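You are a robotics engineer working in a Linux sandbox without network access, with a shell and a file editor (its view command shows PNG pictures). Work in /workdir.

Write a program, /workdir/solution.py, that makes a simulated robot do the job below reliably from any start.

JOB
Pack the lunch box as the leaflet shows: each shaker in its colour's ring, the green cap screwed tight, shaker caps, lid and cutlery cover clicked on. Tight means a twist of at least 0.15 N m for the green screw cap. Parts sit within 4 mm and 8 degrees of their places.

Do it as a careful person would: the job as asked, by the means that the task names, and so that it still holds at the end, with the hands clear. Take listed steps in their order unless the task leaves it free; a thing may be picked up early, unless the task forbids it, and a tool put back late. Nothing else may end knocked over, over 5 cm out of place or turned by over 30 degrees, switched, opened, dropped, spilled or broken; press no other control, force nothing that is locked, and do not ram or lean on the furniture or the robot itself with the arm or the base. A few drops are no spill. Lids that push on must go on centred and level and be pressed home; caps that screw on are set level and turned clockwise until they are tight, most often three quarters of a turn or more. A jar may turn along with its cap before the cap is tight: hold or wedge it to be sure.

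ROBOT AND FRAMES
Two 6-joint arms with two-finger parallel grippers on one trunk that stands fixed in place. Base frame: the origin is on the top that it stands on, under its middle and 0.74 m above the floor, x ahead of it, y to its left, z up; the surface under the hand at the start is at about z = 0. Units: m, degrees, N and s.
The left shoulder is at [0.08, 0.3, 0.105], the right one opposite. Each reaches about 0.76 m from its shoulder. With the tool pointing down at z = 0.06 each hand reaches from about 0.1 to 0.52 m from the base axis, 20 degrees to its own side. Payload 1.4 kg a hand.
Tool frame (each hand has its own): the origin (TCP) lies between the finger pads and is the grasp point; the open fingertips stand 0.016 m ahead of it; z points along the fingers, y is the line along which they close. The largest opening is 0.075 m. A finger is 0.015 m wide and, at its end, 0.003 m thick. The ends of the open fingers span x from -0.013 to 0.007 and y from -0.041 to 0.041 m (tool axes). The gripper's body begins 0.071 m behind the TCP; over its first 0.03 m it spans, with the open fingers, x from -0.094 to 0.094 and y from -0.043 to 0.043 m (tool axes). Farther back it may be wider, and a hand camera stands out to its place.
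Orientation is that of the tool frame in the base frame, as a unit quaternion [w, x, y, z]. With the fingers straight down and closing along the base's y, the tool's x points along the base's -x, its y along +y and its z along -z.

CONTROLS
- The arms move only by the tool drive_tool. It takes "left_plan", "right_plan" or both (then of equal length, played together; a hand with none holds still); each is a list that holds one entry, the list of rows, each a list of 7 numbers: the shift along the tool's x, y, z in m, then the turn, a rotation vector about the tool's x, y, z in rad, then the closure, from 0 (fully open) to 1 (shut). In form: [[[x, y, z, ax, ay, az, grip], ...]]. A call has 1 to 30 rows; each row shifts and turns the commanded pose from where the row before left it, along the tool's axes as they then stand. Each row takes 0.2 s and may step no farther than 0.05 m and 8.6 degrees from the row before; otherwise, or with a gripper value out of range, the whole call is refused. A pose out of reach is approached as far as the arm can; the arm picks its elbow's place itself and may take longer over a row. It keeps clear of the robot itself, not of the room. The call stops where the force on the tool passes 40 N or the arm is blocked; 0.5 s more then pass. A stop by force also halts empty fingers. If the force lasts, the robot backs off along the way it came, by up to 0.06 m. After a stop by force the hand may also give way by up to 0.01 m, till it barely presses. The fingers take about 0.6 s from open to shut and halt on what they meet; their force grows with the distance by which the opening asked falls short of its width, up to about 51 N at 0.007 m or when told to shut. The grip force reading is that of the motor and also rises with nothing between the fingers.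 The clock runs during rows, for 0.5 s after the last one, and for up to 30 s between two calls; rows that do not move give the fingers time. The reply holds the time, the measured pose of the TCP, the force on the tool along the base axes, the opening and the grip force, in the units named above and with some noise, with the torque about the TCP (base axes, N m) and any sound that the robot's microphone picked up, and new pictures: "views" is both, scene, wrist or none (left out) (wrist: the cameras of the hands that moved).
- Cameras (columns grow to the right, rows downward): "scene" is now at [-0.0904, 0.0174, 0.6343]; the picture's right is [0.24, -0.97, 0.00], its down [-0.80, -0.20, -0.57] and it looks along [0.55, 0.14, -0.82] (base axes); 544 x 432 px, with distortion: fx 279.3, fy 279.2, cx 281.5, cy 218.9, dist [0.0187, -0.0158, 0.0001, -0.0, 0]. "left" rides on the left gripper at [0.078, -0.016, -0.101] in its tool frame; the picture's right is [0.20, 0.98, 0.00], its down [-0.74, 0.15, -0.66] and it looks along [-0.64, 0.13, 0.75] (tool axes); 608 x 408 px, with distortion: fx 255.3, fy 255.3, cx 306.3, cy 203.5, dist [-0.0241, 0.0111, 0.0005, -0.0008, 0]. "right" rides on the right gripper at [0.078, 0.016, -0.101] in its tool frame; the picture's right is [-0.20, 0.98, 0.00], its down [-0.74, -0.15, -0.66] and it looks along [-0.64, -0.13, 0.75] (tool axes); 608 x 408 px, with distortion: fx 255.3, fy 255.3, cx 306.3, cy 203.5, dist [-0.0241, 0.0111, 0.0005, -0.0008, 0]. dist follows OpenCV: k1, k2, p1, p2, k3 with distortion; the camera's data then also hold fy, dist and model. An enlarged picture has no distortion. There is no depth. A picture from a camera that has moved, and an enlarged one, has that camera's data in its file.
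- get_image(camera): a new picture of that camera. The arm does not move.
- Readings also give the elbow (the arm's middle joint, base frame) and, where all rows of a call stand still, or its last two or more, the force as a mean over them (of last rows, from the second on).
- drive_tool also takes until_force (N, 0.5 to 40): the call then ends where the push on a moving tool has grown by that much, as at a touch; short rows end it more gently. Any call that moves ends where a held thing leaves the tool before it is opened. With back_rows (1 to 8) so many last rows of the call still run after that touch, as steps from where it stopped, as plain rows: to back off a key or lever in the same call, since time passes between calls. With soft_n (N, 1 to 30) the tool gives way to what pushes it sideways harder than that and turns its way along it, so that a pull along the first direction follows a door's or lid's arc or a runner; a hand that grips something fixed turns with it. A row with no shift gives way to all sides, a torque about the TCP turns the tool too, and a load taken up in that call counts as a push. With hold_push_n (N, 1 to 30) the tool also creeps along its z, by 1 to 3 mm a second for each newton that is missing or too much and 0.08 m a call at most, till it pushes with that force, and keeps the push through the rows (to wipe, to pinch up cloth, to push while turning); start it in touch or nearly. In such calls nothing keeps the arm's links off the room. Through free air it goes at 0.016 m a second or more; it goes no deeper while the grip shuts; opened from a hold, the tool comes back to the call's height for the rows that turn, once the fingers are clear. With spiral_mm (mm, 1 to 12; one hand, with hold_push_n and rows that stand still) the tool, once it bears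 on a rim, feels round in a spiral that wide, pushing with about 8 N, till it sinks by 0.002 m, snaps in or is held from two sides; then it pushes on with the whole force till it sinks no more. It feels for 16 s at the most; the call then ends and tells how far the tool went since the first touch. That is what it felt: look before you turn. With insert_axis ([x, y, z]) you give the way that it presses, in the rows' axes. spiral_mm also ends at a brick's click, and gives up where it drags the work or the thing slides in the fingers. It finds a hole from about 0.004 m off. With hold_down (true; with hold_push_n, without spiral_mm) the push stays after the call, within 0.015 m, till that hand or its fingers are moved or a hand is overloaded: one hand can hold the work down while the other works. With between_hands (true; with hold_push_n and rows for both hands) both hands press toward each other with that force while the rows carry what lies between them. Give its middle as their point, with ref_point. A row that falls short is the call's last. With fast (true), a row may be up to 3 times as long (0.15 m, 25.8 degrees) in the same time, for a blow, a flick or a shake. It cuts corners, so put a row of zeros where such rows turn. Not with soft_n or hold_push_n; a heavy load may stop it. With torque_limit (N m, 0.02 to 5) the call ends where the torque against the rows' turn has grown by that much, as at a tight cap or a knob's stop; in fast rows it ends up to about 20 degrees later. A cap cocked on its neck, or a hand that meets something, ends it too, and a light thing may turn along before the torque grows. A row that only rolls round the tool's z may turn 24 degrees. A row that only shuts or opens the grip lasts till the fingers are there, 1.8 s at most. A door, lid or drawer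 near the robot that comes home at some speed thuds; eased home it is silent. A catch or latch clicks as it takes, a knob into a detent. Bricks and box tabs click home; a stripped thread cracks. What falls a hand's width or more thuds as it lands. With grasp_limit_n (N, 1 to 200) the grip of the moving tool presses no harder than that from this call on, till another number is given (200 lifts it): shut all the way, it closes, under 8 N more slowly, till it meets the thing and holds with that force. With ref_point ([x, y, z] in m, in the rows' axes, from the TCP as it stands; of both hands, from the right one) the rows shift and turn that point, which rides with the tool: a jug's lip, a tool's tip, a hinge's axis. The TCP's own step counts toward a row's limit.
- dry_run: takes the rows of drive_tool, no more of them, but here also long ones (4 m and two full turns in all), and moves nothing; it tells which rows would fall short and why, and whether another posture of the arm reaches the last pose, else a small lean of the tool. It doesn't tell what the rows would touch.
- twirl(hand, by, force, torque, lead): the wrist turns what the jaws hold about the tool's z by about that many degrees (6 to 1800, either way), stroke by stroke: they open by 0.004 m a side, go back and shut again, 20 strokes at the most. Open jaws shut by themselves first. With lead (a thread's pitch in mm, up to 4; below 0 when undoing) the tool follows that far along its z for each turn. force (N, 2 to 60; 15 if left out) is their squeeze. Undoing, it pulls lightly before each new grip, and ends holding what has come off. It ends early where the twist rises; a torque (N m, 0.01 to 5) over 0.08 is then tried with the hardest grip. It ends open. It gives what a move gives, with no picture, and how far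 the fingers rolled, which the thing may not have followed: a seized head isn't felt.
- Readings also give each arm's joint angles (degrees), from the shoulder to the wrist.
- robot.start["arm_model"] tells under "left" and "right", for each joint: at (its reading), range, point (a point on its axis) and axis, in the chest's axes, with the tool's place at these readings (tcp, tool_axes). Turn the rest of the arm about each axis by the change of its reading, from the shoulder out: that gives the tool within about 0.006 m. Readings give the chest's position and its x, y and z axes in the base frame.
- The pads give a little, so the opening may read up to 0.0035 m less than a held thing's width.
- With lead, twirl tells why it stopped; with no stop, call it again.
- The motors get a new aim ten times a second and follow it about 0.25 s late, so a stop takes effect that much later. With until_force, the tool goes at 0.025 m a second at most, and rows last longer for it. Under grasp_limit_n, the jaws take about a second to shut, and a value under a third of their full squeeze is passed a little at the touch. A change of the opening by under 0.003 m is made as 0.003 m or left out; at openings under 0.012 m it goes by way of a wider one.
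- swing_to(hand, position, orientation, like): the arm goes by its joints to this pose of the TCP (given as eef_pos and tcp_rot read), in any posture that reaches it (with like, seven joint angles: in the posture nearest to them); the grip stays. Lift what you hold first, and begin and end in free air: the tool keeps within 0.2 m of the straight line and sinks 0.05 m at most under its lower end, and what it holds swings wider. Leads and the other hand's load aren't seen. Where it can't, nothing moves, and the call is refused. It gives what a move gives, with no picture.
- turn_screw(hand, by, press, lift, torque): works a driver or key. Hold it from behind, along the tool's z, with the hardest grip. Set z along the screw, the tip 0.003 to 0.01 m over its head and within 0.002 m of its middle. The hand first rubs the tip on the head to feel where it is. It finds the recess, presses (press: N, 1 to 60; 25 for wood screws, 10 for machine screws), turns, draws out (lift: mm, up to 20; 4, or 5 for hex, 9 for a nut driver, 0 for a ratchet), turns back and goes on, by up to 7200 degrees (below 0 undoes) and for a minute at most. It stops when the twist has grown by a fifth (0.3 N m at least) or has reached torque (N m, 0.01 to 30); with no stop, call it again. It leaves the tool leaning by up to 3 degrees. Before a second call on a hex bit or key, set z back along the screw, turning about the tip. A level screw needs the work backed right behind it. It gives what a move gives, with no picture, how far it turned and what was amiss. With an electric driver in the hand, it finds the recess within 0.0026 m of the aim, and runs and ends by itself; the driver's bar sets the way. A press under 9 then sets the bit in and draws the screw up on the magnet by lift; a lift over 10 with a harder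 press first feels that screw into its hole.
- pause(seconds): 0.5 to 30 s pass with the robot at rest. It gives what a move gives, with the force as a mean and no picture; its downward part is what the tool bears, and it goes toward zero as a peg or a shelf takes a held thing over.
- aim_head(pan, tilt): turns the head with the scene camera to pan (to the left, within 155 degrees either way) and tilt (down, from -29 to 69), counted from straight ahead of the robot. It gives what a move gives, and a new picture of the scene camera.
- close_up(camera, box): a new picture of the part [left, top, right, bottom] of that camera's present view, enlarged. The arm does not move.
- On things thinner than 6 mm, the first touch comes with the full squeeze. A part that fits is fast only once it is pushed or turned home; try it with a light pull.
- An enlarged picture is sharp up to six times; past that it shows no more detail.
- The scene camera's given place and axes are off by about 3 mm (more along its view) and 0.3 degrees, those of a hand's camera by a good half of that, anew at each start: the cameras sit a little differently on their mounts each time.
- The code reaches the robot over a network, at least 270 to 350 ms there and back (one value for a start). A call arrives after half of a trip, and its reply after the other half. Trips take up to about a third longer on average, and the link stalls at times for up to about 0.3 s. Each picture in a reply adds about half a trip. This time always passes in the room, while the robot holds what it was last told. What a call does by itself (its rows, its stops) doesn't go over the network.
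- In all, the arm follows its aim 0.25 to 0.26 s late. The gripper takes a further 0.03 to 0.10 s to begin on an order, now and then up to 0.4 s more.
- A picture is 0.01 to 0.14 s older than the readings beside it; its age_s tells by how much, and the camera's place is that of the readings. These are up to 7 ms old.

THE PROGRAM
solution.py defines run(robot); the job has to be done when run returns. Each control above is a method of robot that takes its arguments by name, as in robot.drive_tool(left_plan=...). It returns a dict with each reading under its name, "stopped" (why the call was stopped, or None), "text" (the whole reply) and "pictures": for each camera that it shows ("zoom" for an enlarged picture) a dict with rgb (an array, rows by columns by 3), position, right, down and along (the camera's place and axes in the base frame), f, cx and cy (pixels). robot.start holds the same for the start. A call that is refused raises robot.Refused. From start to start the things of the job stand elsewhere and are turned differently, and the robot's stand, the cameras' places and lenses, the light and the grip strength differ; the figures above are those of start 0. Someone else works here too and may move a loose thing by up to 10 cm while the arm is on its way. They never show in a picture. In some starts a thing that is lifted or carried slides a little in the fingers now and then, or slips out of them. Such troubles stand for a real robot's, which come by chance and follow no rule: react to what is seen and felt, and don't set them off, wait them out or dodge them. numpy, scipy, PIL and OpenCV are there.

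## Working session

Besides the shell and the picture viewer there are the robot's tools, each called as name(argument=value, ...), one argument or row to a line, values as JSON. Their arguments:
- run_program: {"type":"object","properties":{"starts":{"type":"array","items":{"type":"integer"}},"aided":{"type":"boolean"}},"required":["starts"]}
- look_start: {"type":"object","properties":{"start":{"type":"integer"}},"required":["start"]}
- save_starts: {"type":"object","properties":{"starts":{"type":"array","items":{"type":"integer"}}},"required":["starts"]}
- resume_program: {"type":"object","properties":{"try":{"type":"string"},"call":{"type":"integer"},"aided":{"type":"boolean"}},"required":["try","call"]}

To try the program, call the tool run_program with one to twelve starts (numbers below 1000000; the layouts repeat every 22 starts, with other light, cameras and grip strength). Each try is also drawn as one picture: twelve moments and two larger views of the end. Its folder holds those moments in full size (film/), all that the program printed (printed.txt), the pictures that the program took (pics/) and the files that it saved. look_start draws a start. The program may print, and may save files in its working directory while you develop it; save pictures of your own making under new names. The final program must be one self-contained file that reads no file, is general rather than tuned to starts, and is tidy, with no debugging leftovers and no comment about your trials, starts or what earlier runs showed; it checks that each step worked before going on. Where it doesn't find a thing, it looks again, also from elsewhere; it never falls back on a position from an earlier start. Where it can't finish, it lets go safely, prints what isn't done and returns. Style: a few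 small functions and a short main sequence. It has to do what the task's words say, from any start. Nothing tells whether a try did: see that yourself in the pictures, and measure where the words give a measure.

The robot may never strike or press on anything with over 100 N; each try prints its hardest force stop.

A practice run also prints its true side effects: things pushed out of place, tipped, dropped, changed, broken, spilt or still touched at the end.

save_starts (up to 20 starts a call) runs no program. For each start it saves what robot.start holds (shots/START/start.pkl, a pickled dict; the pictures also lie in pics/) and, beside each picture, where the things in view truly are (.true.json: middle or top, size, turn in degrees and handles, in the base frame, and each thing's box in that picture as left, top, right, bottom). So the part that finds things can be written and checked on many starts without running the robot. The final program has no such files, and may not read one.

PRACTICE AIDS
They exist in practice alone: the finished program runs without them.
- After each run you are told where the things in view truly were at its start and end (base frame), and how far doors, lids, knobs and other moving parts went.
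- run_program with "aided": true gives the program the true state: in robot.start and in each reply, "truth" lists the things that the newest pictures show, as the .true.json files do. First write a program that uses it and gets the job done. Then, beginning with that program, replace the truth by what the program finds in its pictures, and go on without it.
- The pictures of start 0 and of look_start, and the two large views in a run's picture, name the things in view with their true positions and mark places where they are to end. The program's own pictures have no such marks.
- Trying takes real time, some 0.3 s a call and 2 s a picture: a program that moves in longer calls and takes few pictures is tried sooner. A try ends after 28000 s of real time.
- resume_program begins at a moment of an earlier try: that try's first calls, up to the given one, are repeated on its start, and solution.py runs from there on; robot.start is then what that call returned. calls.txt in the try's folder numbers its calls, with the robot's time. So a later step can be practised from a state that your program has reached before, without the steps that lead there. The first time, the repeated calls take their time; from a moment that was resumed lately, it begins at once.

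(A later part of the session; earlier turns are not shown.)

```bash
cd /workdir; cat src/g_arm.py src/h_scene.py src/i_route.py
```

```text
# ---------------------------------------------------------------- arms

LAG = np.array([0.45, 0.55, 0.7, 0.8, 0.8, 0.68])
STIFFNESS = np.radians([80, 80, 80, 10, 10, 10])
ROW_UNITS = np.repeat([0.001, np.pi / 180], 3)
WIDEST = 75.0
# An arm's errors: shift of its foot, offsets of its joints, give of its big and small joints, pose of its tool.
USUAL_ERRORS = np.r_[np.zeros(9), 0.07, 0.5, np.zeros(6)]
ERROR_SPREAD = np.r_[8, 8, 8, 1, 1, 1, 2.5, 2.5, 2.5, 0.04, 0.2, 1.2, 1.2, 1.2, 0.2, 0.2, 0.2]


class Trouble(Exception):
    """A step did not work."""


def joint_errors(errors, joints):
    return errors[3:9] + np.repeat(errors[9:11], 3) * burden(joints)


def true_tool(hand, errors, joints):
    return pose(errors[:3]) @ tool_at(hand, joints + joint_errors(errors, joints)) @ pose(errors[11:14], errors[14:])


class Arm:
    """One arm. `joints` are as read, `goal` is where they were last sent, and `pose` is where the tool truly is."""

    def __init__(self, robot, hand):
        self.robot, self.hand = robot, hand
        self.errors, self.lag = USUAL_ERRORS.copy(), {way: LAG.copy() for way in (-1, 1)}
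        self.aim, self.sent, self.sense, self.sag = None, None, np.zeros(6), np.zeros(6)
        self.closure, self.squeeze, self.push, self.snapped, self.refused = 0.0, 200, 0, False, []
        self.read(robot.start)
        self.goal = self.joints
        self.frame = View(robot.start['pictures'][hand])
        self.mount = self.stated_mount = inv(tool_at(hand, self.joints)) @ self.frame.pose

    def read(self, reply):
        rotation = Rotation.from_quat(np.roll(reply[self.hand + '_tcp_rot'], -1)).as_rotvec(degrees=True)
        self.joints = joints_for(self.hand, pose(1000 * np.array(reply[self.hand + '_eef_pos']), rotation))
        self.opening, self.torque = 1000 * reply[self.hand + '_opening'], reply[self.hand + '_moment'][2]
        self.snapped |= 'snap' in reply.get('text', '')

    @property
    def pose(self):
        return self.tool(self.joints)

    def tool(self, joints):
        return true_tool(self.hand, self.errors, joints)

    def camera(self, joints, errors):
        return true_tool(self.hand, errors, joints) @ self.mount

    def solve(self, tool):
        """The joint readings at which the tool truly has this pose."""
        joints = joints_for(self.hand, pose(-self.errors[:3]) @ tool @ pose(-self.errors[11:14], -self.errors[14:]))
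        return joints - joint_errors(self.errors, joints - self.errors[3:9])

    def bodies(self):
        limbs = links(self.hand, self.joints + joint_errors(self.errors, self.joints))
        return hand_bodies(self.pose, self.opening) + [(solids, pose(self.errors[:3]) @ at) for solids, at in zip(LIMBS, limbs)]

    def regain(self):
        """Makes the commanded pose known again, as it isn't at first or after a stop."""
        self.sense, self.sag, self.push = np.zeros(6), np.zeros(6), 0
        for rise in (0, 8, 20):
            aim = np.clip(joints_for(self.hand, shift(z=rise) @ tool_at(self.hand, self.joints)), LOWEST, HIGHEST)
            tool = tool_at(self.hand, aim)
            tool[:3, 3] = tool[:3, 3].round(1)
            orientation = np.roll(Rotation.from_matrix(tool[:3, :3]).as_quat(), 1)
            try:
                self.read(self.robot.swing_to(hand=self.hand, position=list(tool[:3, 3] / 1000), orientation=list(orientation)))
            except self.robot.Refused:
                continue
            self.aim, self.goal, self.sent = aim, aim, tool
            return
        self.aim, self.goal, self.sent = self.joints, self.joints, tool_at(self.hand, self.joints)

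    def _rows(self, aim):
        """The fewest rows that take the command to these joint angles. The robot takes rows to four decimals."""
        aim = np.clip(aim, LOWEST - 1.5, HIGHEST + 1.5)
        for count in range(int(abs(aim - self.aim).max() / 12) + 1, 200):
            sent, rows = self.sent, []
            for joints in np.linspace(self.aim, aim, count + 1)[1:]:
                rows.append((twist(inv(sent) @ tool_at(self.hand, joints)) * ROW_UNITS).round(4))
                sent = sent @ pose(*np.split(rows[-1] / ROW_UNITS, 2))
            if (norm(np.reshape(rows / ROW_UNITS, (-1, 2, 3)), axis=2) < (45, 8.4)).all():
                break
        self.aim, self.sent = aim, sent
        return [[*row, self.closure] for row in rows]

    def command(self, aims):
        """Sends the command through these joint angles."""
        rows = [row for aim in aims for row in self._rows(aim)]
        for first in range(0, len(rows), 30):
            reply = self.robot.drive_tool(**{self.hand + '_plan': [rows[first:first + 30]]}, grasp_limit_n=self.squeeze)
            self.read(reply)
            if 'out of reach' in reply['text']:
                self.refused.append(self.joints)
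            if reply['stopped'] or 'out of reach' in reply['text']:
                self.regain()
                raise Trouble(f'the {self.hand} arm was stopped: {reply["stopped"] or "out of reach"}')

    def _lead(self, joints):
        """How far the command has to lead the soft joints for the tool to push straight down."""
        if not self.push:
            return 0
        heights = np.array([tool_at(self.hand, joints + step)[2, 3] for step in np.r_[np.zeros((1, 6)), 0.01 * np.eye(6)]])
        return -self.push * np.degrees(heights[1:] - heights[0]) / 10 / STIFFNESS

    def follow(self, path):
        """Takes the joints along a path. The command leads each joint by what its friction holds it back."""
        if self.aim is None:
            self.regain()
        aims = []
        for joints in path:
            moved = joints - self.goal
            self.sense, self.goal = np.where(abs(moved) > 0.03, np.sign(moved), self.sense), joints
            lag = np.where(self.sense > 0, self.lag[1], self.lag[-1]) + (0, 0.055 * abs(burden(joints)[1]), 0, 0, 0, 0)
            aims.append(joints + self.sense * lag + self.sag + self._lead(joints))
        self.command(aims)

    def land(self, tool, within=np.inf, path=()):
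        """Brings the tool to a pose, always from the same side, and again while it is off. Learns friction and sag."""
        joints, self.sag = self.solve(tool), np.zeros(6)
        sense = np.where([0, 1, 1, 1, 0, 0], np.sign(self.solve(shift(z=-10) @ tool) - joints), 1)
        for _ in range(6):
            self.follow([*path, *(joints - sense * back for back in (1.5, 1.5, 0.9, 0.5, 0.2, 0))])
            slight = np.clip(joints - self.joints, -0.3, 0.3)
            for way, lag in self.lag.items():
                self.lag[way] = np.clip(lag + 0.3 * (sense == way) * way * slight, LAG - 0.35, LAG + 0.35)
            if norm((self.pose - tool)[:3, 3] * (1, 1, 0.3)) < within:
                break
            path, self.sag = (), self.sag + 0.7 * np.clip(joints - self.joints - slight, -1.5, 1.5)

    def line(self, start, end, step):
        """The joint angles along a straight line between two poses of the tool."""
        way = twist(inv(start) @ end)
        shares = np.linspace(0, 1, int(max(norm(way[:3]), 1.5 * norm(way[3:])) / step) + 2)[1:]
        return [self.solve(start @ pose(share * way[:3], share * way[3:])) for share in shares]

    def slide(self, tool, step=8):
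        self.follow(self.line(self.tool(self.goal), tool, step))

    def settle(self, tool):
        """Lowers the tool the last bit of the way, and makes up for the height that it stays short by."""
        self.slide(shift(z=1) @ tool, 1.5)
        for _ in range(2):
            short = min(self.pose[2, 3] - tool[2, 3], 2)
            if short > 0.6:
                self.slide(shift(z=-short) @ self.tool(self.goal), 1)

    def press(self, force):
        self.push = force
        self.follow([self.goal] * 2)

    def relax(self):
        """Takes all load off what the tool touches."""
        self.sense, self.sag, self.push, self.goal = np.zeros(6), np.zeros(6), 0, self.joints
        self.follow([self.goal] * 2)

    def grip(self, opening, force=200):
        self.closure, self.squeeze = float(np.clip(1 - opening / WIDEST, 0, 1)), force
        self.command([self.aim] * 2)

    def look(self, points=None):
        """A picture from the hand's camera: all of it, or enlarged to show some points."""
        if points is None:
            view = View(self.robot.get_image(camera=self.hand)['pictures'][self.hand])
        else:
            self.frame.pose = self.camera(self.joints, self.errors)
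            view = View(self.robot.close_up(camera=self.hand, box=self.frame.crop(points))['pictures']['zoom'])
        view.joints = joints_for(self.hand, view.pose @ inv(self.stated_mount))
        view.opening = self.opening
        return self.place(view)

    def place(self, view):
        """Gives a view of this arm its true pose, and the hand as a screen."""
        view.pose = self.camera(view.joints, self.errors)
        view.screens = hand_bodies(self.tool(view.joints), view.opening)
        return view
# ---------------------------------------------------------------- the scene

class Part:
    """A thing in the room. It rides on its carrier, a part or an arm, if it has one.

    `doubt` is how far off its place may be; one that is `adrift` has been lost and may lie on anything."""

    def __init__(self, name, kind):
        self.name, self.kind, self.carrier, self.offset = name, kind, None, shift(z=kind.foot)
        self.found, self.adrift, self.doubt = False, False, 7.0
        self.hold, self.origin, self.failures = None, None, []

    @property
    def root(self):
        return self.carrier.root if isinstance(self.carrier, Part) else self

    @property
    def known(self):
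        return self.root.found

    @property
    def pose(self):
        return self.offset if self.carrier is None else self.carrier.pose @ self.offset

    @property
    def body(self):
        return self.kind.solids, self.pose

    @property
    def hem(self):
        return carried(self.pose, self.kind.hem)

    def put(self, at, carrier=None):
        self.found, self.carrier, self.offset = True, carrier, at if carrier is None else inv(carrier.pose) @ at

    def lose(self, z=None):
        self.put(level(self.pose, z))
        self.found, self.adrift, self.doubt = False, True, 7.0

    def like(self, at):
        """Of the poses that look the same as this one, the one nearest to the part's present heading."""
        off = heading(at[:, 0]) - heading(self.pose[:, 0])
        return at @ turn(z=(wrapped(off, self.kind.period) if self.kind.period else 0) - off)

    def covers(self, point):
        local = carried(inv(self.pose), point)
        return any((solid.planes[0] @ np.r_[local, 1]).max() < 4 for solid in self.kind.solids)


class Scene:
    """The robot and what it knows of the things round it."""

    def __init__(self, robot):
        self.robot = robot
        self.arms = [Arm(robot, hand) for hand in SIDE]
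        self.parts = {name: Part(name, kind) for name, kind in THINGS.items()}
        self.done, self.borders, self.home = set(), None, None

    def __getitem__(self, name):
        return self.parts[name]

    def bodies(self, *but):
        return [part.body for part in self.parts.values() if part.known and part not in but]

    def loose(self):
        """The things of the job that lie by themselves."""
        return [part for part in self.parts.values() if part.kind.holds and part.carrier is None]

    def stake_out(self):
        """Takes the stretch of table that the things of the job lie on as the one to work in."""
        self.borders = ConvexHull(np.concatenate([part.hem[:, :2] for part in self.loose() if part.known])).equations

    def beyond(self, points):
        return (points[..., :2] @ self.borders[:, :2].T + self.borders[:, 2]).max(-1)


def pick_out(scene, part, views, around=(250, 0), radius=1000):
    """Where some pictures show a part lying, apart from look-alikes that are known; None if they don't."""
    colour = part.kind.solids[0].colour
    rivals = [other for other in scene.parts.values() if other is not part and other.known and other.kind.solids[0].colour == colour]
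    for merit, at in search(views, part.kind, part.pose[2, 3], np.array(around), radius, min(len(rivals), 2) + 1):
        if merit > part.kind.merit and not any(rival.covers(at[:3, 3] + (0, 0, 6)) for rival in rivals):
            return part.like(at)


def head_view(scene, pan, crops):
    """Enlarged pictures from the head at this pan. `crops` gives their boxes for the whole picture."""
    whole = View(scene.robot.aim_head(pan=pan, tilt=58)['pictures']['scene'])
    views = [View(scene.robot.close_up(camera='scene', box=box)['pictures']['zoom']) for box in crops(whole)]
    for view in views:
        view.screens = [body for arm in scene.arms for body in arm.bodies()]
    return views


def halves(view):
    boxes = (np.tile(view.centre, 2) + view.focal[0] * np.array([-0.35, y - 0.28, 0.35, y + 0.28]) for y in (-0.24, 0.24))
    return [[int(edge) for edge in box] for box in boxes]


def survey(scene, parts):
    """Looks the table over from the head for these parts."""
    views = [view for pan in (70, 42, 14, -14, -42, -70) for view in head_view(scene, pan, halves)]
    arms, leaflet = views[0].screens, scene['leaflet']
    for part in parts:
        for view in views:
            view.screens = arms + [leaflet.body] * leaflet.known
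        if part.name == 'rack':
            for _, at in search(views, RACKED, 0, np.zeros(2), 1200)[:1]:
                part.put(at)
                scene['long divider'].put(at @ shift(0, 22, 6))
                scene['short divider'].put(at @ shift(0, -22, 6))
        elif part.name == 'rest':
            if scene['fork'].known:
                part.put(level(scene['fork'].pose, 0) @ shift(y=26.5))
        elif not part.known and (at := pick_out(scene, part, views)) is not None:
            part.put(at)
# ---------------------------------------------------------------- ways for the arms

TUCKED = np.array([-75, -15, 75, 75, 90, 0.0])
PARKED = np.array([-145, 50, 30, 80, 90, 0.0])


def held_by(scene, arm):
    return next((part for part in scene.parts.values() if part.carrier is arm), None)


def other_arm(scene, arm):
    return scene.arms[1 - scene.arms.index(arm)]


def slack(joints):
    """How far joint angles are from the ends of their ranges."""
    return np.minimum(joints - LOWEST, HIGHEST - joints).min(-1)


def ease(arm, tool):
    """How far a pose of the tool is from all limits of the arm, in about degrees."""
    joints = arm.solve(tool)
    spare = slack(joints)
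    if spare < 0 or any(abs(joints - refused).max() < 8 for refused in arm.refused):
        return min(spare, -1)
    return min(spare, crowding(arm.hand, tool) / 2 + 3)


def room(scene, tools, points, margins, *but):
    """For each of some poses: how far points that ride with it keep from everything but the parts named."""
    tools = np.array(tools)
    placed = points @ tools[:, :3, :3].transpose(0, 2, 1) + tools[:, None, :3, 3]
    return clearance(placed, margins, scene.bodies(*but) + [(STAND, np.eye(4))])


def outfit(scene, arm):
    """Points all over a hand and its load, and how far to keep things from each."""
    points, margins = hand_points(arm.hand, arm.opening)
    held = held_by(scene, arm)
    load = carried(held.offset, held.kind.hem) if held else np.zeros((0, 3))
    return np.r_[points, load], np.r_[margins, np.zeros(len(load))]


def pinch(scene, arm, path):
    """By how much the hand and its load lack room along a path of joint angles: in all, and at the worst."""
    legs = [np.linspace(start, end, int(abs(end - start).max() / 3) + 2) for start, end in zip(path, path[1:])]
    tools = np.array([arm.tool(joints) for joints in np.concatenate(legs)])
    gaps = np.minimum(room(scene, tools, *outfit(scene, arm), held_by(scene, arm)), [crowding(arm.hand, tool) + 15 for tool in tools])
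    gone = np.r_[0, norm(np.diff(tools[:, :3, 3], axis=0), axis=1).cumsum()]
    needed = np.minimum(np.minimum(gaps[0] + 0.1 * gone, gaps[-1] + 0.1 * (gone[-1] - gone)), 18) - 2
    lack = np.maximum(needed - gaps, 0)
    return lack @ lack, lack.max()


def posture_for(arm, tool):
    return np.clip(arm.solve(tool), LOWEST + 2, HIGHEST - 2)


def raised(arm, joints, height, radius):
    """A posture like this one, with the tool at least so high and at most so far out."""
    tool = arm.tool(joints)
    out = tool[:2, 3] - foot(arm.hand)[:2]
    return posture_for(arm, shift(*out * min(radius / norm(out) - 1, 0), max(height - tool[2, 3], 0)) @ tool)


def route(scene, arm, joints):
    """A clear path to a posture, without its end: up, over and down, and bent at random for as long as that helps."""
    ends, tried, chance = (arm.goal, joints), [], np.random.default_rng(0)
    hang, far = outfit(scene, arm)[0][:, 2].max(), apart(*map(arm.tool, ends)) > 100
    for height, radius in product((0, 60, 85, 115, 160, 210)[int(far):], (np.inf, 330)):
        first, last = ([raised(arm, end, height + hang, out) for out in (np.inf, radius)] for end in ends)
        vias = [*first, (first[1] + last[1]) / 2, *last[::-1]]
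        tried.append((pinch(scene, arm, [ends[0], *vias, ends[1]]), vias))
        if tried[-1][0][0] == 0:
            return vias
    lack, vias = min(tried, key=lambda item: item[0])
    for which in chance.integers(len(vias), size=300):
        if lack[1] > 2:
            tool = arm.tool(vias[which])
            tool = pose(tool[:3, 3] + chance.normal(0, 18, 3), (0, 0, chance.normal(0, 15))) @ shift(*-tool[:3, 3]) @ tool
            bent = [*vias[:which], posture_for(arm, tool), *vias[which + 1:]]
            lack, vias = min((lack, vias), (pinch(scene, arm, [ends[0], *bent, ends[1]]), bent), key=lambda item: item[0])
    if lack[1] > 12:
        raise Trouble(f'there is no clear way for the {arm.hand} arm')
    return vias


def stow(scene, arm, posture=TUCKED):
    """Takes an arm out of the way."""
    if abs(arm.goal - posture).max() > 5:
        near, far = (np.r_[max(joints[0], -130), TUCKED[1:]] for joints in (arm.goal, posture))
        arm.follow([*route(scene, arm, near), near, far, posture])


def travel(scene, arm, tool, within=np.inf):
    """Takes an arm's tool to a pose in free air."""
    stow(scene, other_arm(scene, arm))
    if arm.goal[0] < PARKED[0] + 5:
        stow(scene, arm)
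    joints = arm.solve(tool)
    if slack(joints) < -1:
        raise Trouble(f'the {arm.hand} arm cannot reach that far')
    arm.land(tool, within, route(scene, arm, joints) if abs(joints - arm.goal).max() > 3 else ())
```

```bash
cd /workdir; cat src/j_calibrate.py src/k_plan.py src/m_job.py
```

```text
# ---------------------------------------------------------------- calibrating the arms

def in_sight(view, part, within=420):
    """Whether a view shows a part's middle from near by."""
    way = part.pose[:3, 3] + (0, 0, part.kind.height / 2) - view.eye
    hidden = cast(view.screens, view.eye, way[None] / norm(way))[0][0] < norm(way)
    return norm(way) < within and view.inside(view.pixels(view.eye + way), 15) and not hidden


def viewpoints(scene, arm, landmarks, count):
    """Some tool poses, as unlike as can be, that are well clear of everything and have many landmarks in sight."""
    chance = np.random.default_rng(0)
    places = np.array([part.pose[:3, 3] for part in landmarks])
    worth = np.array([3 if part.kind.radius > 60 else 1 for part in landmarks])
    points, margins = hand_points(arm.hand, WIDEST)
    found = []
    for joints in chance.uniform((-80, -10, 15, 35, 65, -100), (110, 70, 135, 85, 115, 100), (3000, 6)):
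        tool = arm.tool(joints)
        local = carried(inv(tool @ arm.mount), places)
        seen = (abs(local[:, :2]) < local[:, 2:] * (1.0, 0.65)).all(1) & (norm(local, axis=1) < 380)
        if 95 < tool[2, 3] < 170 and lean(tool @ DOWN) < 40 and scene.beyond(tool[:3, 3]) < 30 and seen.sum() > 1 and crowding(arm.hand, tool) > 30:
            found.append((seen @ worth, joints, tool))
    gaps = room(scene, [tool for _, _, tool in found], points, margins + 20)
    found = [item for item, gap in zip(found, gaps) if gap > 19]
    chosen = [max(found, key=lambda item: item[0])]
    while len(chosen) < count:
        chosen.append(max(found, key=lambda item: min(item[0], 5) * min(norm((item[1] - other[1]) / (2, 1, 1.5, 1.5, 1, 3)) for other in chosen)))
    return [tool for _, _, tool in sorted(chosen, key=lambda item: item[1][0])]


def marks(view, part, at):
    """The points of a part that its fit pins down in a view, and their pixels: the middle, or the ends of a big one."""
    points = part.kind.solids[0].middle[None]
    if part.kind.radius > 60:
        points = Outline(view, part.kind.solids, at, most=100).points
        points = points[np.unique((points[:, :2] @ [[1, 1, -1, -1], [1, -1, 1, -1]]).argmax(0))] if len(points) else points
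    return [(view, part, point, pixel) for point, pixel in zip(points, view.pixels(carried(at, points)))]


def adjust(arm, sightings):
    """Finds the arm's errors and the landmarks' places that best explain the sightings. Gives the typical miss."""
    views, parts = (list(dict.fromkeys(item[k] for item in sightings)) for k in (0, 1))
    of_view, of_part = ([among.index(item[k]) for item in sightings] for k, among in enumerate((views, parts)))
    points = np.array([part.pose[:3, :3] @ point for _, part, point, _ in sightings])
    places = np.array([part.pose[:3, 3] for part in parts])
    slopes = np.array([(pixel - view.centre) / view.focal for view, _, _, pixel in sightings])
    spread = np.r_[ERROR_SPREAD, np.ravel([(part.doubt, part.doubt, 3 if part.kind.soft else 0.2, 2) for part in parts])]

    @lru_cache
    def cameras(errors):
        return inv([arm.camera(view.joints, np.array(errors)) for view in views])[of_view]

    def misses(scaled):
        errors, moves = np.split(scaled * spread, [len(ERROR_SPREAD)])
        moves = moves.reshape(-1, 4)
        turned = Rotation.from_euler('z', moves[of_part, 3], degrees=True).apply(points)
        placed = np.c_[turned + (places + moves[:, :3])[of_part], np.ones(len(points))]
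        local = np.einsum('nij,nj->ni', cameras(tuple(USUAL_ERRORS + errors)), placed)
        return np.r_[(local[:, :2] / local[:, 2:3] - slopes).ravel() / 0.0025, scaled]

    scaled = np.zeros(len(spread))
    for tolerance in (12, 2):
        scaled = least_squares(misses, scaled, loss='cauchy', f_scale=tolerance, max_nfev=15).x
    errors, moves = np.split(scaled * spread, [len(ERROR_SPREAD)])
    arm.errors = USUAL_ERRORS + errors
    for view in views:
        arm.place(view)
    return {part: shift(*move[:3]) @ part.pose @ turn(z=move[3]) for part, move in zip(parts, moves.reshape(-1, 4))}, np.median(abs(misses(scaled)[:2 * len(points)]))


def find_fingers(arm, views):
    """Finds where the camera sits on the hand, from the open fingertips in its pictures."""
    views = [copy(view) for view in views]
    for view in views:
        view.pose, view.screens = arm.stated_mount, []
    fit = Fit(views, FINGERTIPS, np.eye(4), (2, 2, 2.5, 0, 0, 0), 5, most=300)
    print(arm.hand, 'fingers', round(fit.score, 2), twist(fit.pose)[:3].round(1))
    arm.mount = inv(fit.pose) @ arm.stated_mount


def calibrate(scene, arm):
    """Looks at the things from many sides, and finds the errors of the arm that make all the pictures agree."""
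    landmarks = [part for part in scene.parts.values() if part.known and part.kind.holds and 'divider' not in part.name]
    views = []
    for tool in viewpoints(scene, arm, landmarks, 12):
        travel(scene, arm, tool)
        views.append(arm.look())
    find_fingers(arm, views[::2])
    pairs = [(view, part) for view in map(arm.place, views) for part in landmarks if in_sight(view, part)]
    found = [(view, part, pick_out(scene, part, [view], part.pose[:2, 3], 45)) for view, part in pairs]
    poses, miss = adjust(arm, [mark for view, part, at in found if at is not None for mark in marks(view, part, at)])
    for span in (6, 2.5):
        sightings = []
        for view, part in pairs:
            loose = (span, span, span, 1, 1, 1) if part.kind.radius > 60 else (span, span, 1, 0, 0, 2)
            fit = Fit([view], part.kind.solids, poses.get(part, part.pose), loose, span, scene.bodies(part), most=250)
            if fit.score > 0.55:
                sightings += marks(view, part, fit.pose)
        poses, miss = adjust(arm, sightings)
        print(arm.hand, len(sightings), round(miss, 2), arm.errors.round(2))
    for part, at in poses.items():
        part.put(at)
        part.doubt = 1.5
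# ---------------------------------------------------------------- choosing how to hold things

# `grasp` is the tool's pose in the thing's frame. It leans by `tilt` along the jaws and by `sway` across them.
Hold = namedtuple('Hold', 'arm grasp width gape tilt sway')
STROKE = 30


def holds(scene, part, sways=(0,)):
    """The ways to hold a part, each with its cost."""
    low, high = part.kind.pads
    for tilt, sway in product((0, 12, -12, 24, -24, 35, -35, 45, -45, -55), sways):
        axes = turn(y=-tilt) @ DOWN
        x, _, z = carried(axes, PAD).T
        pad = pose((0, 0, (low + high) / 2), (sway, 0, 0)) @ shift(-x[z - z.min() < high - low].mean(), 0, (low - high) / 2 - z.min())
        for (angle, along, across, width), arm in product(part.kind.holds, scene.arms):
            cost = (tilt / 15) ** 2 + (sway / 7) ** 2 + 5 * part.failures.count((arm.hand, tilt))
            yield cost, Hold(arm, turn(z=angle) @ shift(along, across) @ pad @ axes, width, width + 5 + 0.5 * abs(sway), tilt, sway)


def headroom(scene, part, at):
    """How far a part has to rise from a pose to be clear over all that is near."""
    near = [other for other in scene.parts.values() if other is not part and other.known and other.kind is not LEAFLET
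            and apart(other.pose, at) < other.kind.radius + part.kind.radius + 20]
    return max([other.pose[2, 3] + other.kind.height + 10 - at[2, 3] for other in near] + [part.kind.height - part.kind.pads[0] + 18, 30])


def stance(scene, part, at, hold):
    """Of the tool poses for a hold on a part at a pose, the best: its cost, the pose, and the room round the hand."""
    rise = headroom(scene, part, at)
    strokes = (-STROKE, STROKE) if part.kind is GREEN_CAP and at[2, 3] > 20 else ()
    options = []
    for spin in np.arange(0, 360, part.kind.period or 15):
        tool = at @ turn(z=spin) @ hold.grasp
        if ease(hold.arm, tool) > 1:
            tools = [shift(z=up) @ tool for up in (0, 8, 20, rise)] + [at @ turn(z=spin + by) @ hold.grasp for by in strokes]
            spare = min(ease(hold.arm, each) for each in (tool, *tools[3:]))
            if spare > 1:
                options.append((max(2 - spare / 5, 0) ** 2 + (hold.arm.solve(tool)[5] / 150) ** 2, tools))
    if not options:
        return np.inf, None, 0
    costs, tools = (np.array(column) for column in zip(*options))
    gaps = room(scene, np.concatenate(tools), *hand_points(hold.arm.hand, hold.gape), part).reshape(len(tools), -1).min(1)
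    costs += np.maximum(8 - gaps, 0) ** 2 / 6 + np.maximum(-gaps, 0) * 10
    return costs.min(), tools[costs.argmin(), 0], gaps[costs.argmin()]


def rated(scene, part, at, options):
    """Pairs of cost and hold, with the cost of a stance at a pose added; the best first."""
    options = [(cost + stance(scene, part, at, hold)[0], hold) for cost, hold in options]
    return sorted((option for option in options if option[0] < 100), key=lambda option: option[0])


def free_spots(scene, part):
    """The poses on the table where a part would lie well clear of all others."""
    spots = np.array([pose((x, y, 0), (0, 0, angle)) for x in range(100, 520, 20) for y in range(-460, 720, 20)
                      for angle in np.arange(0, part.kind.period or 1, 30)])
    outline = part.kind.hem[:len(part.kind.hem) // 2]
    spots = spots[[scene.beyond(carried(spot, outline)).max() < 20 for spot in spots]]
    points = np.concatenate([outline * (share, share, 0) + (0, 0, 13) for share in (1, 0.65, 0.25)])
    gaps = [room(scene, batch, points, np.full(len(points), 16), part) for batch in np.array_split(spots, len(spots) // 100)]
    return spots[np.concatenate(gaps) > 0]


def stretch(arm, points, least, most):
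    """How far some points lie nearer to an arm or farther from it than is handy."""
    distance = norm(points[..., :2] - foot(arm.hand)[:2], axis=-1)
    return np.maximum(least - distance, 0) + np.maximum(distance - most, 0)


def plan(scene, part, target):
    """How to take a part to a target: the hold, and the spot where it first has to be put down for another, if any."""
    takes, gives = (rated(scene, part, at, holds(scene, part)) for at in (level(part.pose), target))
    if not gives:
        raise Trouble(f'no hand can get at the place of the {part.name}')
    best = [(cost, hold, None) for cost, hold in rated(scene, part, target, takes)[:1]] or [(np.inf, None, None)]
    if not takes and not part.kind.thin:
        takes = rated(scene, part, level(part.pose), holds(scene, part, (14, -14) if part.kind is COVER else (14, -14, 26, -26)))
    if not takes:
        return None, None
    if best[0][0] > takes[0][0] + gives[0][0] + 8 and not part.kind.thin:
        spots = free_spots(scene, part)
        awkward = sum(stretch(each[0][1].arm, spots[:, :3, 3], 250, 370) for each in (takes, gives))
        for spot in spots[np.argsort(awkward + 0.05 * norm(spots[:, :2, 3] - target[:2, 3], axis=1))[:60:4]]:
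            first, second = (rated(scene, part, spot, each[:4]) for each in (takes, gives))
            if first and second:
                best.append((first[0][0] + second[0][0] + 8, first[0][1], spot))
    cost, hold, spot = min(best, key=lambda option: option[0])
    print('plan', part.name, round(cost, 1), hold and (hold.arm.hand, hold.tilt + hold.sway / 100), None if spot is None else twist(spot)[[0, 1, 5]].round(), round(takes[0][0], 1), round(gives[0][0], 1))
    if hold is None:
        raise Trouble(f'there is no way to bring the {part.name} to its place')
    return hold, spot
# ---------------------------------------------------------------- the job

# What goes where, in the leaflet's order: the part, its base, its pose on the base, and how it is made fast.
Step = namedtuple('Step', 'part base offset finish')
STEPS = [
    Step('long divider', 'box', shift(z=FLOOR), seat),
    Step('short divider', 'box', pose((0, 0, FLOOR), (0, 0, 90)), seat),
    Step('frittata 1', 'box', shift(-81.5, -ROW, FLOOR), rest),
    Step('frittata 2', 'box', shift(-30.5, -ROW, FLOOR), rest),
    Step('ice pack', 'box', shift(-55.75, ROW, FLOOR), rest),
    *(Step(f'tomato {k + 1}', 'box', shift(x, -ROW, FLOOR), rest) for k, x in enumerate(SEATS_X)),
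    Step('pepper shaker', 'box', shift(PEPPER_X, ROW, FLOOR), seat),
    Step('salt shaker', 'box', shift(SALT_X, ROW, FLOOR), seat),
    Step('pot', 'box', shift(POT_X, ROW, FLOOR), seat),
    Step('black cap', 'pepper shaker', shift(z=36), click),
    Step('white cap', 'salt shaker', shift(z=36), click),
    Step('green cap', 'pot', shift(z=34), screw),
    Step('lid', 'box', shift(z=34), click),
    Step('spoon', 'lid', shift(0, 13.3, 25), rest),
    Step('fork', 'lid', shift(0, -13.3, 25), rest),
    Step('cover', 'lid', shift(z=32.5), click),
]


def get_ready(scene):
    """Finds the things, and measures the arms' errors on them."""
    for arm in scene.arms:
        stow(scene, arm, PARKED)
    survey(scene, scene.parts.values())
    scene.stake_out()
    for arm in scene.arms:
        calibrate(scene, arm)


def inspect(scene, base):
    """Looks from the head whether all that has been put in a base is still in its place."""
    for arm in scene.arms:
        stow(scene, arm, PARKED)
    view, = head_view(scene, heading(base.pose[:, 3] - HEAD), lambda whole: [whole.crop(base.hem)])
    before, base.doubt = base.pose, 5
    if locate(scene, base, view) > 15:
        before, base.doubt = base.pose, 7
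    try:
        for step in STEPS:
            if step.base == base.name and step.part in scene.done:
                verify(scene, step, view)
    finally:
        base.put(before)


def pack(scene, step):
    """Takes one part to its place, by way of the table if it needs another hold."""
    part, base = scene[step.part], scene[step.base]
    if part.kind in (LID, COVER):
        inspect(scene, base)
    elif base.kind is BOX:
        make_room(scene, step.offset[None, :3, 3], [each.offset[:3, 3] for each in STEPS if each.base == 'box' and each.part not in scene.done])
    for _ in range(5):
        hold, spot = plan(scene, part, base.pose @ step.offset)
        if hold is None:
            draw_near(scene, part)
            continue
        fetch(scene, part, hold)
        if spot is None:
            break
        set_down(scene, part, spot)
    else:
        raise Trouble(f'the {part.name} needs too many holds')
    insert(scene, part, step)
    let_go(scene, part, base)
    part.put(part.like(base.pose @ step.offset), base)
    scene.done.add(part.name)
    if part.kind is LID:
        part.put(base.pose @ step.offset)
        base.put(base.pose, part)
    elif step.finish in (rest, seat):
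        view = look_at(scene, hold.arm, part, hold.arm.tool(hold.arm.goal))
        locate(scene, base, view)
        verify(scene, step, view)


def work(scene):
    """Does the steps in their order, each again after trouble, till all are done or one has failed too often."""
    troubles = []
    while (step := next((step for step in STEPS if step.part not in scene.done), None)) and troubles.count(step.part) < 7:
        print('---', step.part, '#', scene.robot.n)
        try:
            free_hands(scene)
            seek(scene)
            pack(scene, step)
            scene.robot.mark(scene, step)
        except Trouble as trouble:
            print('TROUBLE', trouble)
            troubles.append(step.part)


def finish(scene):
    """Empties the hands, takes them clear, and tells what is left."""
    for _ in range(3):
        try:
            free_hands(scene)
            for arm in scene.arms:
                stow(scene, arm)
            break
        except Trouble as trouble:
            print(trouble)
    left = [step.part for step in STEPS if step.part not in scene.done]
    print('Not done: ' + ', '.join(left) if left else 'The lunch box is packed.')


def run(robot):
    scene = Scene(robot)
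    get_ready(scene)
    work(scene)
    finish(scene)
```

```bash
cd /workdir; cat src/l_moves.py
```

```text
# ---------------------------------------------------------------- keeping track of things

def refit(scene, part, view, loose, span, pivot=None):
    return Fit([view], part.kind.solids, part.pose, loose, span, scene.bodies(part), pivot, 1500 if part.kind.radius > 70 else 500)


def freedom(part, sideways):
    """How far a part that lies by itself may be from where it is thought to be."""
    height = 10 if part.adrift else 2.5 if part.kind.soft else 1.2
    tilt = 0 if not part.kind.period else 4 if part.adrift or part.kind is FRITTATA else 0.3
    return sideways, sideways, height, tilt, tilt, 3 if part.kind.period else 0


def locate(scene, part, view):
    """Finds a part in a picture, where it was or else round about, and first what it rides on. Gives how far it was off."""
    expected, root = part.pose, part.root
    fit = refit(scene, root, view, freedom(root, 2 * root.doubt), 2 + 2 * root.doubt)
    if fit.score < 0.65:
        at = pick_out(scene, root, [view], root.pose[:2, 3], 140)
        print('  search', root.name, round(fit.score, 2), fit.count, None if at is None else twist(inv(root.pose) @ at).round(1))
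        if at is None:
            root.lose()
            raise Trouble(f'the {root.name} is not where it was')
        root.put(at)
        fit = refit(scene, root, view, freedom(root, 3), 4)
    root.put(fit.pose)
    root.doubt = 1.5
    print('  locate', root.name, round(fit.score, 2), fit.count, twist(inv(expected) @ part.pose).round(1))
    if part is not root:
        part.put(refit(scene, part, view, (0.5, 0.5, 0.3, 0, 0, 0), 2).pose, part.carrier)
    return norm((part.pose - expected)[:3, 3])


def keep_up(scene, view):
    """Follows the loose things in a picture that someone has moved."""
    for part in scene.loose():
        if part.known and not part.kind.thin and in_sight(view, part, 300):
            fit = refit(scene, part, view, freedom(part, 2 * part.doubt), 2 + 2 * part.doubt)
            if fit.score < 0.35 and fit.count > 25 and (at := pick_out(scene, part, [view], part.pose[:2, 3], 120)) is not None:
                print('  moved', part.name, round(fit.score, 2), twist(inv(part.pose) @ at).round(1))
                part.put(at)
                part.doubt = 3


def check_hold(scene, part):
    """Finds how a part lies in the fingers."""
    arm, kind = part.carrier, part.kind
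    view = arm.look(part.hem if kind.radius < 70 else None)
    tilts = (1, 2, 1) if kind.height > 20 or kind.period else (0, 0, 0)
    loose = (0, 0.8, 0, 0.5, 0, 0.5) if kind.thin else (2.5, 0.8, 0, 0, 0, 0) if kind is TOMATO else (2.5, 0.8, 2.5, *tilts)
    fit = refit(scene, part, view, loose, 5, arm.pose)
    if fit.score < 0.7:
        fit = max(fit, refit(scene, part, view, np.multiply(loose, (3, 1, 3, 1, 4, 1)), 12, arm.pose), key=lambda each: each.score)
    scene.robot.keep(view, part, fit)
    print('  in hand', part.name, round(fit.score, 2), fit.count, twist(inv(arm.pose) @ fit.pose @ inv(part.offset)).round(1))
    part.put(fit.pose, arm)


def blur(scene, arm, part, tool):
    """How loosely a picture taken with the tool at this pose would pin a part down."""
    view, held = copy(arm.frame), held_by(scene, arm)
    view.pose = tool @ arm.mount
    view.screens = hand_bodies(tool, arm.opening) + ([(held.kind.solids, tool @ held.offset)] if held else [])
    outline = Outline(view, part.kind.solids[:1], part.pose, most=150)
    if outline.coloured.sum() < 15:
        return np.inf
    slope = outline.misses(part.pose)[1][outline.coloured]
    doubt = np.diag(inv(slope.T @ slope * min(20 / len(slope), 0.5) + np.diag([0.1, 0.1, 1, 5, 5, 1])))
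    return np.sqrt(doubt[0] + doubt[1] + doubt[5] * np.radians(part.kind.radius) ** 2 * bool(part.kind.period))


def look_at(scene, arm, part, above):
    """A picture of a part from a pose over it, or from the best pose near by if that one shows it badly."""
    best, middle = (blur(scene, arm, part, above), above), level(above)
    print('  blur', part.name, round(best[0], 2))
    if best[0] > (1 if part.kind.thin else 1.7):
        attitudes = [inv(middle) @ above] + [turn(x=180)] * (not held_by(scene, arm))
        tools = [middle @ turn(z=spin) @ shift(*aside) @ attitude for attitude in attitudes for spin in (0, 40, -40, 80, -80)
                 for aside in product((0, -50, 60, 150), (0, 70, -70, 150, -150), (15, 70))]
        gaps = room(scene, tools, *outfit(scene, arm), held_by(scene, arm))
        options = [(blur(scene, arm, part, tool) + norm(twist(inv(above) @ tool)) / 500, tool)
                   for tool, gap in zip(tools, gaps) if gap > 10 and ease(arm, tool) > 3]
        best = min([best, *options], key=lambda option: option[0])
        print('  side view', round(best[0], 2), twist(inv(middle) @ best[1] @ inv(above) @ middle).round())
    travel(scene, arm, best[1])
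    view = arm.look()
    keep_up(scene, view)
    return view


def seek(scene):
    """Finds the things of the job that are missing: from the head, with the arms in two postures, then from the hands."""
    def missing():
        return [part for part in scene.loose() if not part.known]

    for posture in (PARKED, TUCKED):
        if missing():
            for arm in scene.arms:
                stow(scene, arm, posture)
            survey(scene, missing())
    for arm in scene.arms:
        for tool in viewpoints(scene, arm, [part for part in scene.parts.values() if part.known], 10) if missing() else ():
            if missing():
                travel(scene, arm, tool)
                view = arm.look()
                for part in missing():
                    if (at := pick_out(scene, part, [view], view.eye[:2], 400)) is not None:
                        part.put(at)
    if missing():
        raise Trouble('not found: ' + ', '.join(part.name for part in missing()))


# ---------------------------------------------------------------- picking up and putting down

def poise(scene, part, at, hold):
    """The tool's pose for a hold on a part at a pose, the pose clear above that, and the room round the hand."""
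    cost, tool, gap = stance(scene, part, at, hold)
    if cost > 100:
        raise Trouble(f'the {hold.arm.hand} hand cannot get there with the {part.name}')
    return tool, shift(z=headroom(scene, part, at)) @ tool, gap


def approach(scene, part, hold):
    """Brings the open hand over a part, following it if it has been moved. Gives the tool's pose for the grip."""
    arm, off = hold.arm, np.inf
    for _ in range(6):
        tool, above, gap = poise(scene, part, level(part.pose), hold)
        if off > 15:
            arm.closure = 1 - min(hold.gape + 25, WIDEST) / WIDEST
            off = locate(scene, part, look_at(scene, arm, part, above))
            continue
        arm.closure = 1 - min(hold.gape + np.clip(gap - 1, 1, 10), WIDEST) / WIDEST
        travel(scene, arm, above, 1.5)
        if part.kind.thin or blur(scene, arm, part, arm.pose) > 3:
            return tool
        before = level(part.pose)
        off = locate(scene, part, arm.look(part.hem if part.kind.radius < 70 else None))
        if off < 3:
            return level(part.pose) @ inv(before) @ tool
    raise Trouble(f'the {part.name} does not keep its place')


def take(scene, part, hold):
    """Takes hold of a part where it lies."""
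    arm = hold.arm
    part.failures.append((arm.hand, hold.tilt))
    tool = approach(scene, part, hold)
    arm.slide(shift(z=5) @ tool)
    arm.settle(tool)
    arm.grip(0, part.kind.force)
    print('  grasp', part.name, twist(inv(tool) @ arm.pose).round(1), 'opening', round(arm.opening, 1), hold.width)
    if not -4.5 < arm.opening - hold.width < (6 if part.kind is FRITTATA else 2.5) + abs(hold.sway) / 2 or arm.opening < 1.2:
        arm.grip(hold.gape + 10)
        arm.slide(shift(z=headroom(scene, part, part.pose)) @ tool)
        raise Trouble(f'the fingers missed the {part.name}')
    part.failures.pop()
    miss, part.origin = inv(arm.pose) @ tool, level(part.pose)
    part.carrier, part.offset, part.hold, part.adrift = arm, shift(miss[0, 3], 0, miss[2, 3]) @ inv(hold.grasp), hold, False


def fetch(scene, part, hold):
    """Picks a part up and lifts it clear."""
    take(scene, part, hold)
    hold.arm.slide(shift(z=headroom(scene, part, part.pose)) @ hold.arm.tool(hold.arm.goal))


def let_go(scene, part, carrier=None):
    """Opens the fingers a little and draws them up."""
    arm = part.carrier
    arm.relax()
    part.put(part.pose, carrier)
    arm.grip(part.hold.gape, part.kind.force)
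    arm.slide(shift(z=headroom(scene, part, part.pose)) @ arm.tool(arm.goal))


def set_down(scene, part, spot):
    """Puts a held part down."""
    arm = part.carrier
    tool, above, _ = poise(scene, part, spot, part.hold)
    travel(scene, arm, above, 0.8 if part.kind.thin else np.inf)
    if not part.hold.sway:
        check_hold(scene, part)
    tool = tool @ inv(part.hold.grasp) @ inv(part.offset)
    arm.slide(shift(z=5) @ tool)
    arm.settle(tool)
    let_go(scene, part)
    part.put(level(part.pose, spot[2, 3]))
    part.doubt = 3


def free_hands(scene):
    """After trouble: puts back what a hand still holds, and gives up as lost what it doesn't hold any more."""
    for arm in scene.arms:
        if part := held_by(scene, arm):
            arm.grip(0, part.kind.force)
            if arm.opening > max(part.hold.width - 6, 1.2):
                set_down(scene, part, part.origin)
            else:
                part.lose(0)
                arm.grip(WIDEST)


def draw_near(scene, part):
    """Draws a part that no hand can take toward the nearer arm, with the shut fingertips pressing on a corner of its top."""
    arm = min(scene.arms, key=lambda each: norm(part.pose[:3, 3] - foot(each.hand)))
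    top, options = part.kind.solids[0].points.max(0), []
    for corner in carried(part.pose, [np.maximum(top - (14, 12, 0), 0) * (i, j, 1) for i in (-1, 1) for j in (-1, 1)]):
        outward = heading(corner - foot(arm.hand))
        for tilt, roll, veer in product((25, 35, 45, 52, 58), (0, 90, -90), (0, 25, -25)):
            tool = pose(corner, (0, 0, outward)) @ turn(y=-tilt) @ DOWN @ pose((0, 0, -16), (0, 0, roll))
            pull = turn(z=outward + veer) @ shift(x=-110) @ turn(z=-outward - veer)
            tools = [shift(z=35) @ tool, shift(z=-4) @ tool, pull @ tool]
            if min(ease(arm, each) for each in tools) > 2:
                gap = min(room(scene, tools, *hand_points(arm.hand, 0), part).min(),
                          room(scene, [pull @ part.pose @ shift(z=12)], part.kind.hem * (1, 1, 0), np.full(len(part.kind.hem), 8), part)[0])
                options.append((tilt / 10 + abs(veer) / 20 + max(8 - gap, 0), tools[0], pull))
    if not options or part.kind.thin:
        raise Trouble(f'no hand can get at the {part.name}')
    _, above, pull = min(options, key=lambda option: option[0])
    before = level(part.pose)
    print('draw', _, arm.solve(above).round(), above[:3, 3].round(), pull[:2, 3].round())
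    if locate(scene, part, look_at(scene, arm, part, above)) < 15:
        above = level(part.pose) @ inv(before) @ above
        arm.grip(0, 50)
        travel(scene, arm, above, 3)
        arm.slide(shift(z=-35) @ above, 4)
        arm.press(6)
        arm.slide(pull @ arm.tool(arm.goal), 6)
        arm.relax()
        arm.slide(shift(z=40) @ arm.tool(arm.goal))
        part.put(pull @ part.pose)
        locate(scene, part, look_at(scene, arm, part, arm.tool(arm.goal)))


def make_room(scene, place, places):
    """Slides the box a little by its wall, if a place in it lies too near an arm's foot or too far from both."""
    box = scene['box']

    def awkward(at, points):
        return (np.min([stretch(arm, carried(at, points), 145, 430) for arm in scene.arms], 0) ** 2).sum()

    if awkward(box.pose, place) < 22 ** 2:
        return
    start = level(box.pose, 0)
    if scene.home is None or apart(start, scene.home) > 50:
        scene.home = start
    ends = [shift(x, y) @ scene.home @ turn(z=angle) for x, y in product(range(-40, 41, 8), repeat=2) if np.hypot(x, y) < 41
            for angle in range(-24, 25, 6)]
    rim = np.concatenate([np.c_[BOX.solids[0].rim(120)[0], np.full(120, z)] for z in (5, 15, 35)])
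    inside = [part for part in scene.parts.values() if part.root is box]
    for end in sorted(ends, key=lambda at: awkward(at, places) + norm(twist(inv(start) @ at))):
        if awkward(end, places) > 0.6 * awkward(start, places):
            return
        way = [start @ pose(*np.split(share * twist(inv(start) @ end), 2)) for share in (0, 0.3, 0.65, 1)]
        gaps = room(scene, way, rim, np.zeros(len(rim)), *inside)
        for _, hold in rated(scene, box, start, holds(scene, box)) if gaps[1:].min() > min(gaps[0], 7) else ():
            if ease(hold.arm, end @ hold.grasp) > 2 and room(scene, [end @ hold.grasp], *hand_points(hold.arm.hand, hold.gape), *inside)[0] > 5:
                print('room', twist(inv(start) @ end).round(), round(awkward(start, places)), round(awkward(end, places)), hold.arm.hand, hold.tilt)
                take(scene, box, hold)
                try:
                    if apart(box.pose, start) < 10:
                        hold.arm.slide(level(end, box.pose[2, 3] + 0.5) @ inv(box.offset), 3)
                finally:
                    let_go(scene, box)
                box.put(level(box.pose, 0))
                box.doubt = 3
                return


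# ---------------------------------------------------------------- fitting parts

def aim_at(scene, part, step):
    """Carries a part over its place and measures both. Gives the part's target, turned as suits the hand."""
    arm, base = part.carrier, scene[step.base]
    for _ in range(3):
        tool, above, _ = poise(scene, part, base.pose @ step.offset, part.hold)
        offset = inv(base.pose) @ tool @ inv(part.hold.grasp)
        view = look_at(scene, arm, base.root, above)
        check_hold(scene, part)
        if locate(scene, base, view) < 15:
            return base.pose @ offset
    raise Trouble(f'the {base.name} does not keep its place')


def way_in(kind):
    """The poses, from its target, that a part goes through. A divider dips one end in and draws the box home by it."""
    if not kind.thin:
        return [shift(z=6)]
    dip = np.degrees(5 / kind.radius)
    return [pose((x, 0, z), (0, share * dip, 0)) for x, z, share in ((-3, 48, 1), (-3, 38.5, 1), (2.5, 38.5, 1), (2, 30, 1), (1, 20, 0.3), (0, 6, 0))]


def rest(part, target):
    return part.pose[2, 3] - target[2, 3] < 4


def seat(part, target):
    part.carrier.press(5)
    return rest(part, target)


def click(part, target):
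    """Presses a part home, harder and harder, till it snaps."""
    arm = part.carrier
    for force in (5, 12, 18, 24, 30, 35):
        if arm.snapped or force > 5 and part.pose[2, 3] - target[2, 3] > 7:
            break
        try:
            arm.press(force)
        except Trouble:
            break
        print('  press', force, twist(inv(target) @ part.pose).round(1))
    return arm.snapped


def screw(part, target):
    """Screws a cap on in short strokes, pressing so that its pot stays put, till the wrist feels that it is tight."""
    arm, torques = part.carrier, [0]
    arm.press(5)
    if part.pose[2, 3] - target[2, 3] > 7:
        return False
    grasp = inv(level(part.pose)) @ arm.pose
    for _ in range(16):
        arm.press(24)
        arm.slide(target @ turn(z=-STROKE) @ grasp, 4)
        torques.append(arm.torque)
        print('  turn', arm.torque, round(twist(arm.pose @ inv(arm.tool(arm.goal)))[5], 2), twist(inv(target) @ part.pose).round(1), arm.robot.last[arm.hand + '_contact_force'])
        if torques[-1] > 0.36 or min(torques[-2:]) > 0.25:
            return True
        arm.closure = 1 - (part.hold.width + 6) / WIDEST
        arm.relax()
        arm.slide(target @ turn(z=STROKE) @ grasp, 8)
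        arm.grip(0, part.kind.force)
    return False


def insert(scene, part, step):
    """Lowers a held part into its place and makes it fast. Tries a little beside it where it catches on a rim."""
    arm = part.carrier
    for nudge in ((0, 0), (0, 0), (2, 0), (-2, 0), (0, 2), (0, -2)):
        target = aim_at(scene, part, step) @ shift(*nudge)
        tools = [target @ offset @ inv(part.offset) for offset in (*way_in(part.kind), shift())]
        above = shift(z=max(target[2, 3] + headroom(scene, part, target) - (tools[0] @ part.offset)[2, 3], 0)) @ tools[0]
        travel(scene, arm, above, 0.8)
        arm.snapped = False
        for tool in tools[:-1]:
            arm.slide(tool, 3)
            print('    at', twist(inv(target) @ part.pose).round(1))
        arm.settle(tools[-1])
        print('  down', twist(inv(target) @ part.pose).round(1))
        if step.finish(part, target):
            return
        print('  caught', twist(inv(target) @ part.pose).round(1))
        arm.relax()
        arm.slide(above)
    part.failures.append((arm.hand, part.hold.tilt))
    raise Trouble(f'the {part.name} does not go into its place')


def verify(scene, step, view):
    """Measures where a part that has been put in lies, and counts it as loose again if that isn't its place."""
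    part, base = scene[step.part], scene[step.base]
    tilt = 0 if part.kind is TOMATO else 2
    fit = refit(scene, part, view, (2.5, 2.5, 1, tilt, tilt, 4 if part.kind.period else 0), 6)
    off = twist(inv(part.like(base.pose @ step.offset)) @ fit.pose)
    print('  verify', part.name, round(fit.score, 2), fit.count, off.round(1))
    if fit.count < 25:
        return
    if fit.score < 0.45 or norm(off[:3]) > 3.3 or norm(off[3:]) > 6.5:
        scene.done.discard(part.name)
        part.put(fit.pose)
        part.adrift, part.doubt = True, 5
        raise Trouble(f'the {part.name} does not sit right')
    if step.finish is rest:
        part.put(fit.pose, base)
```

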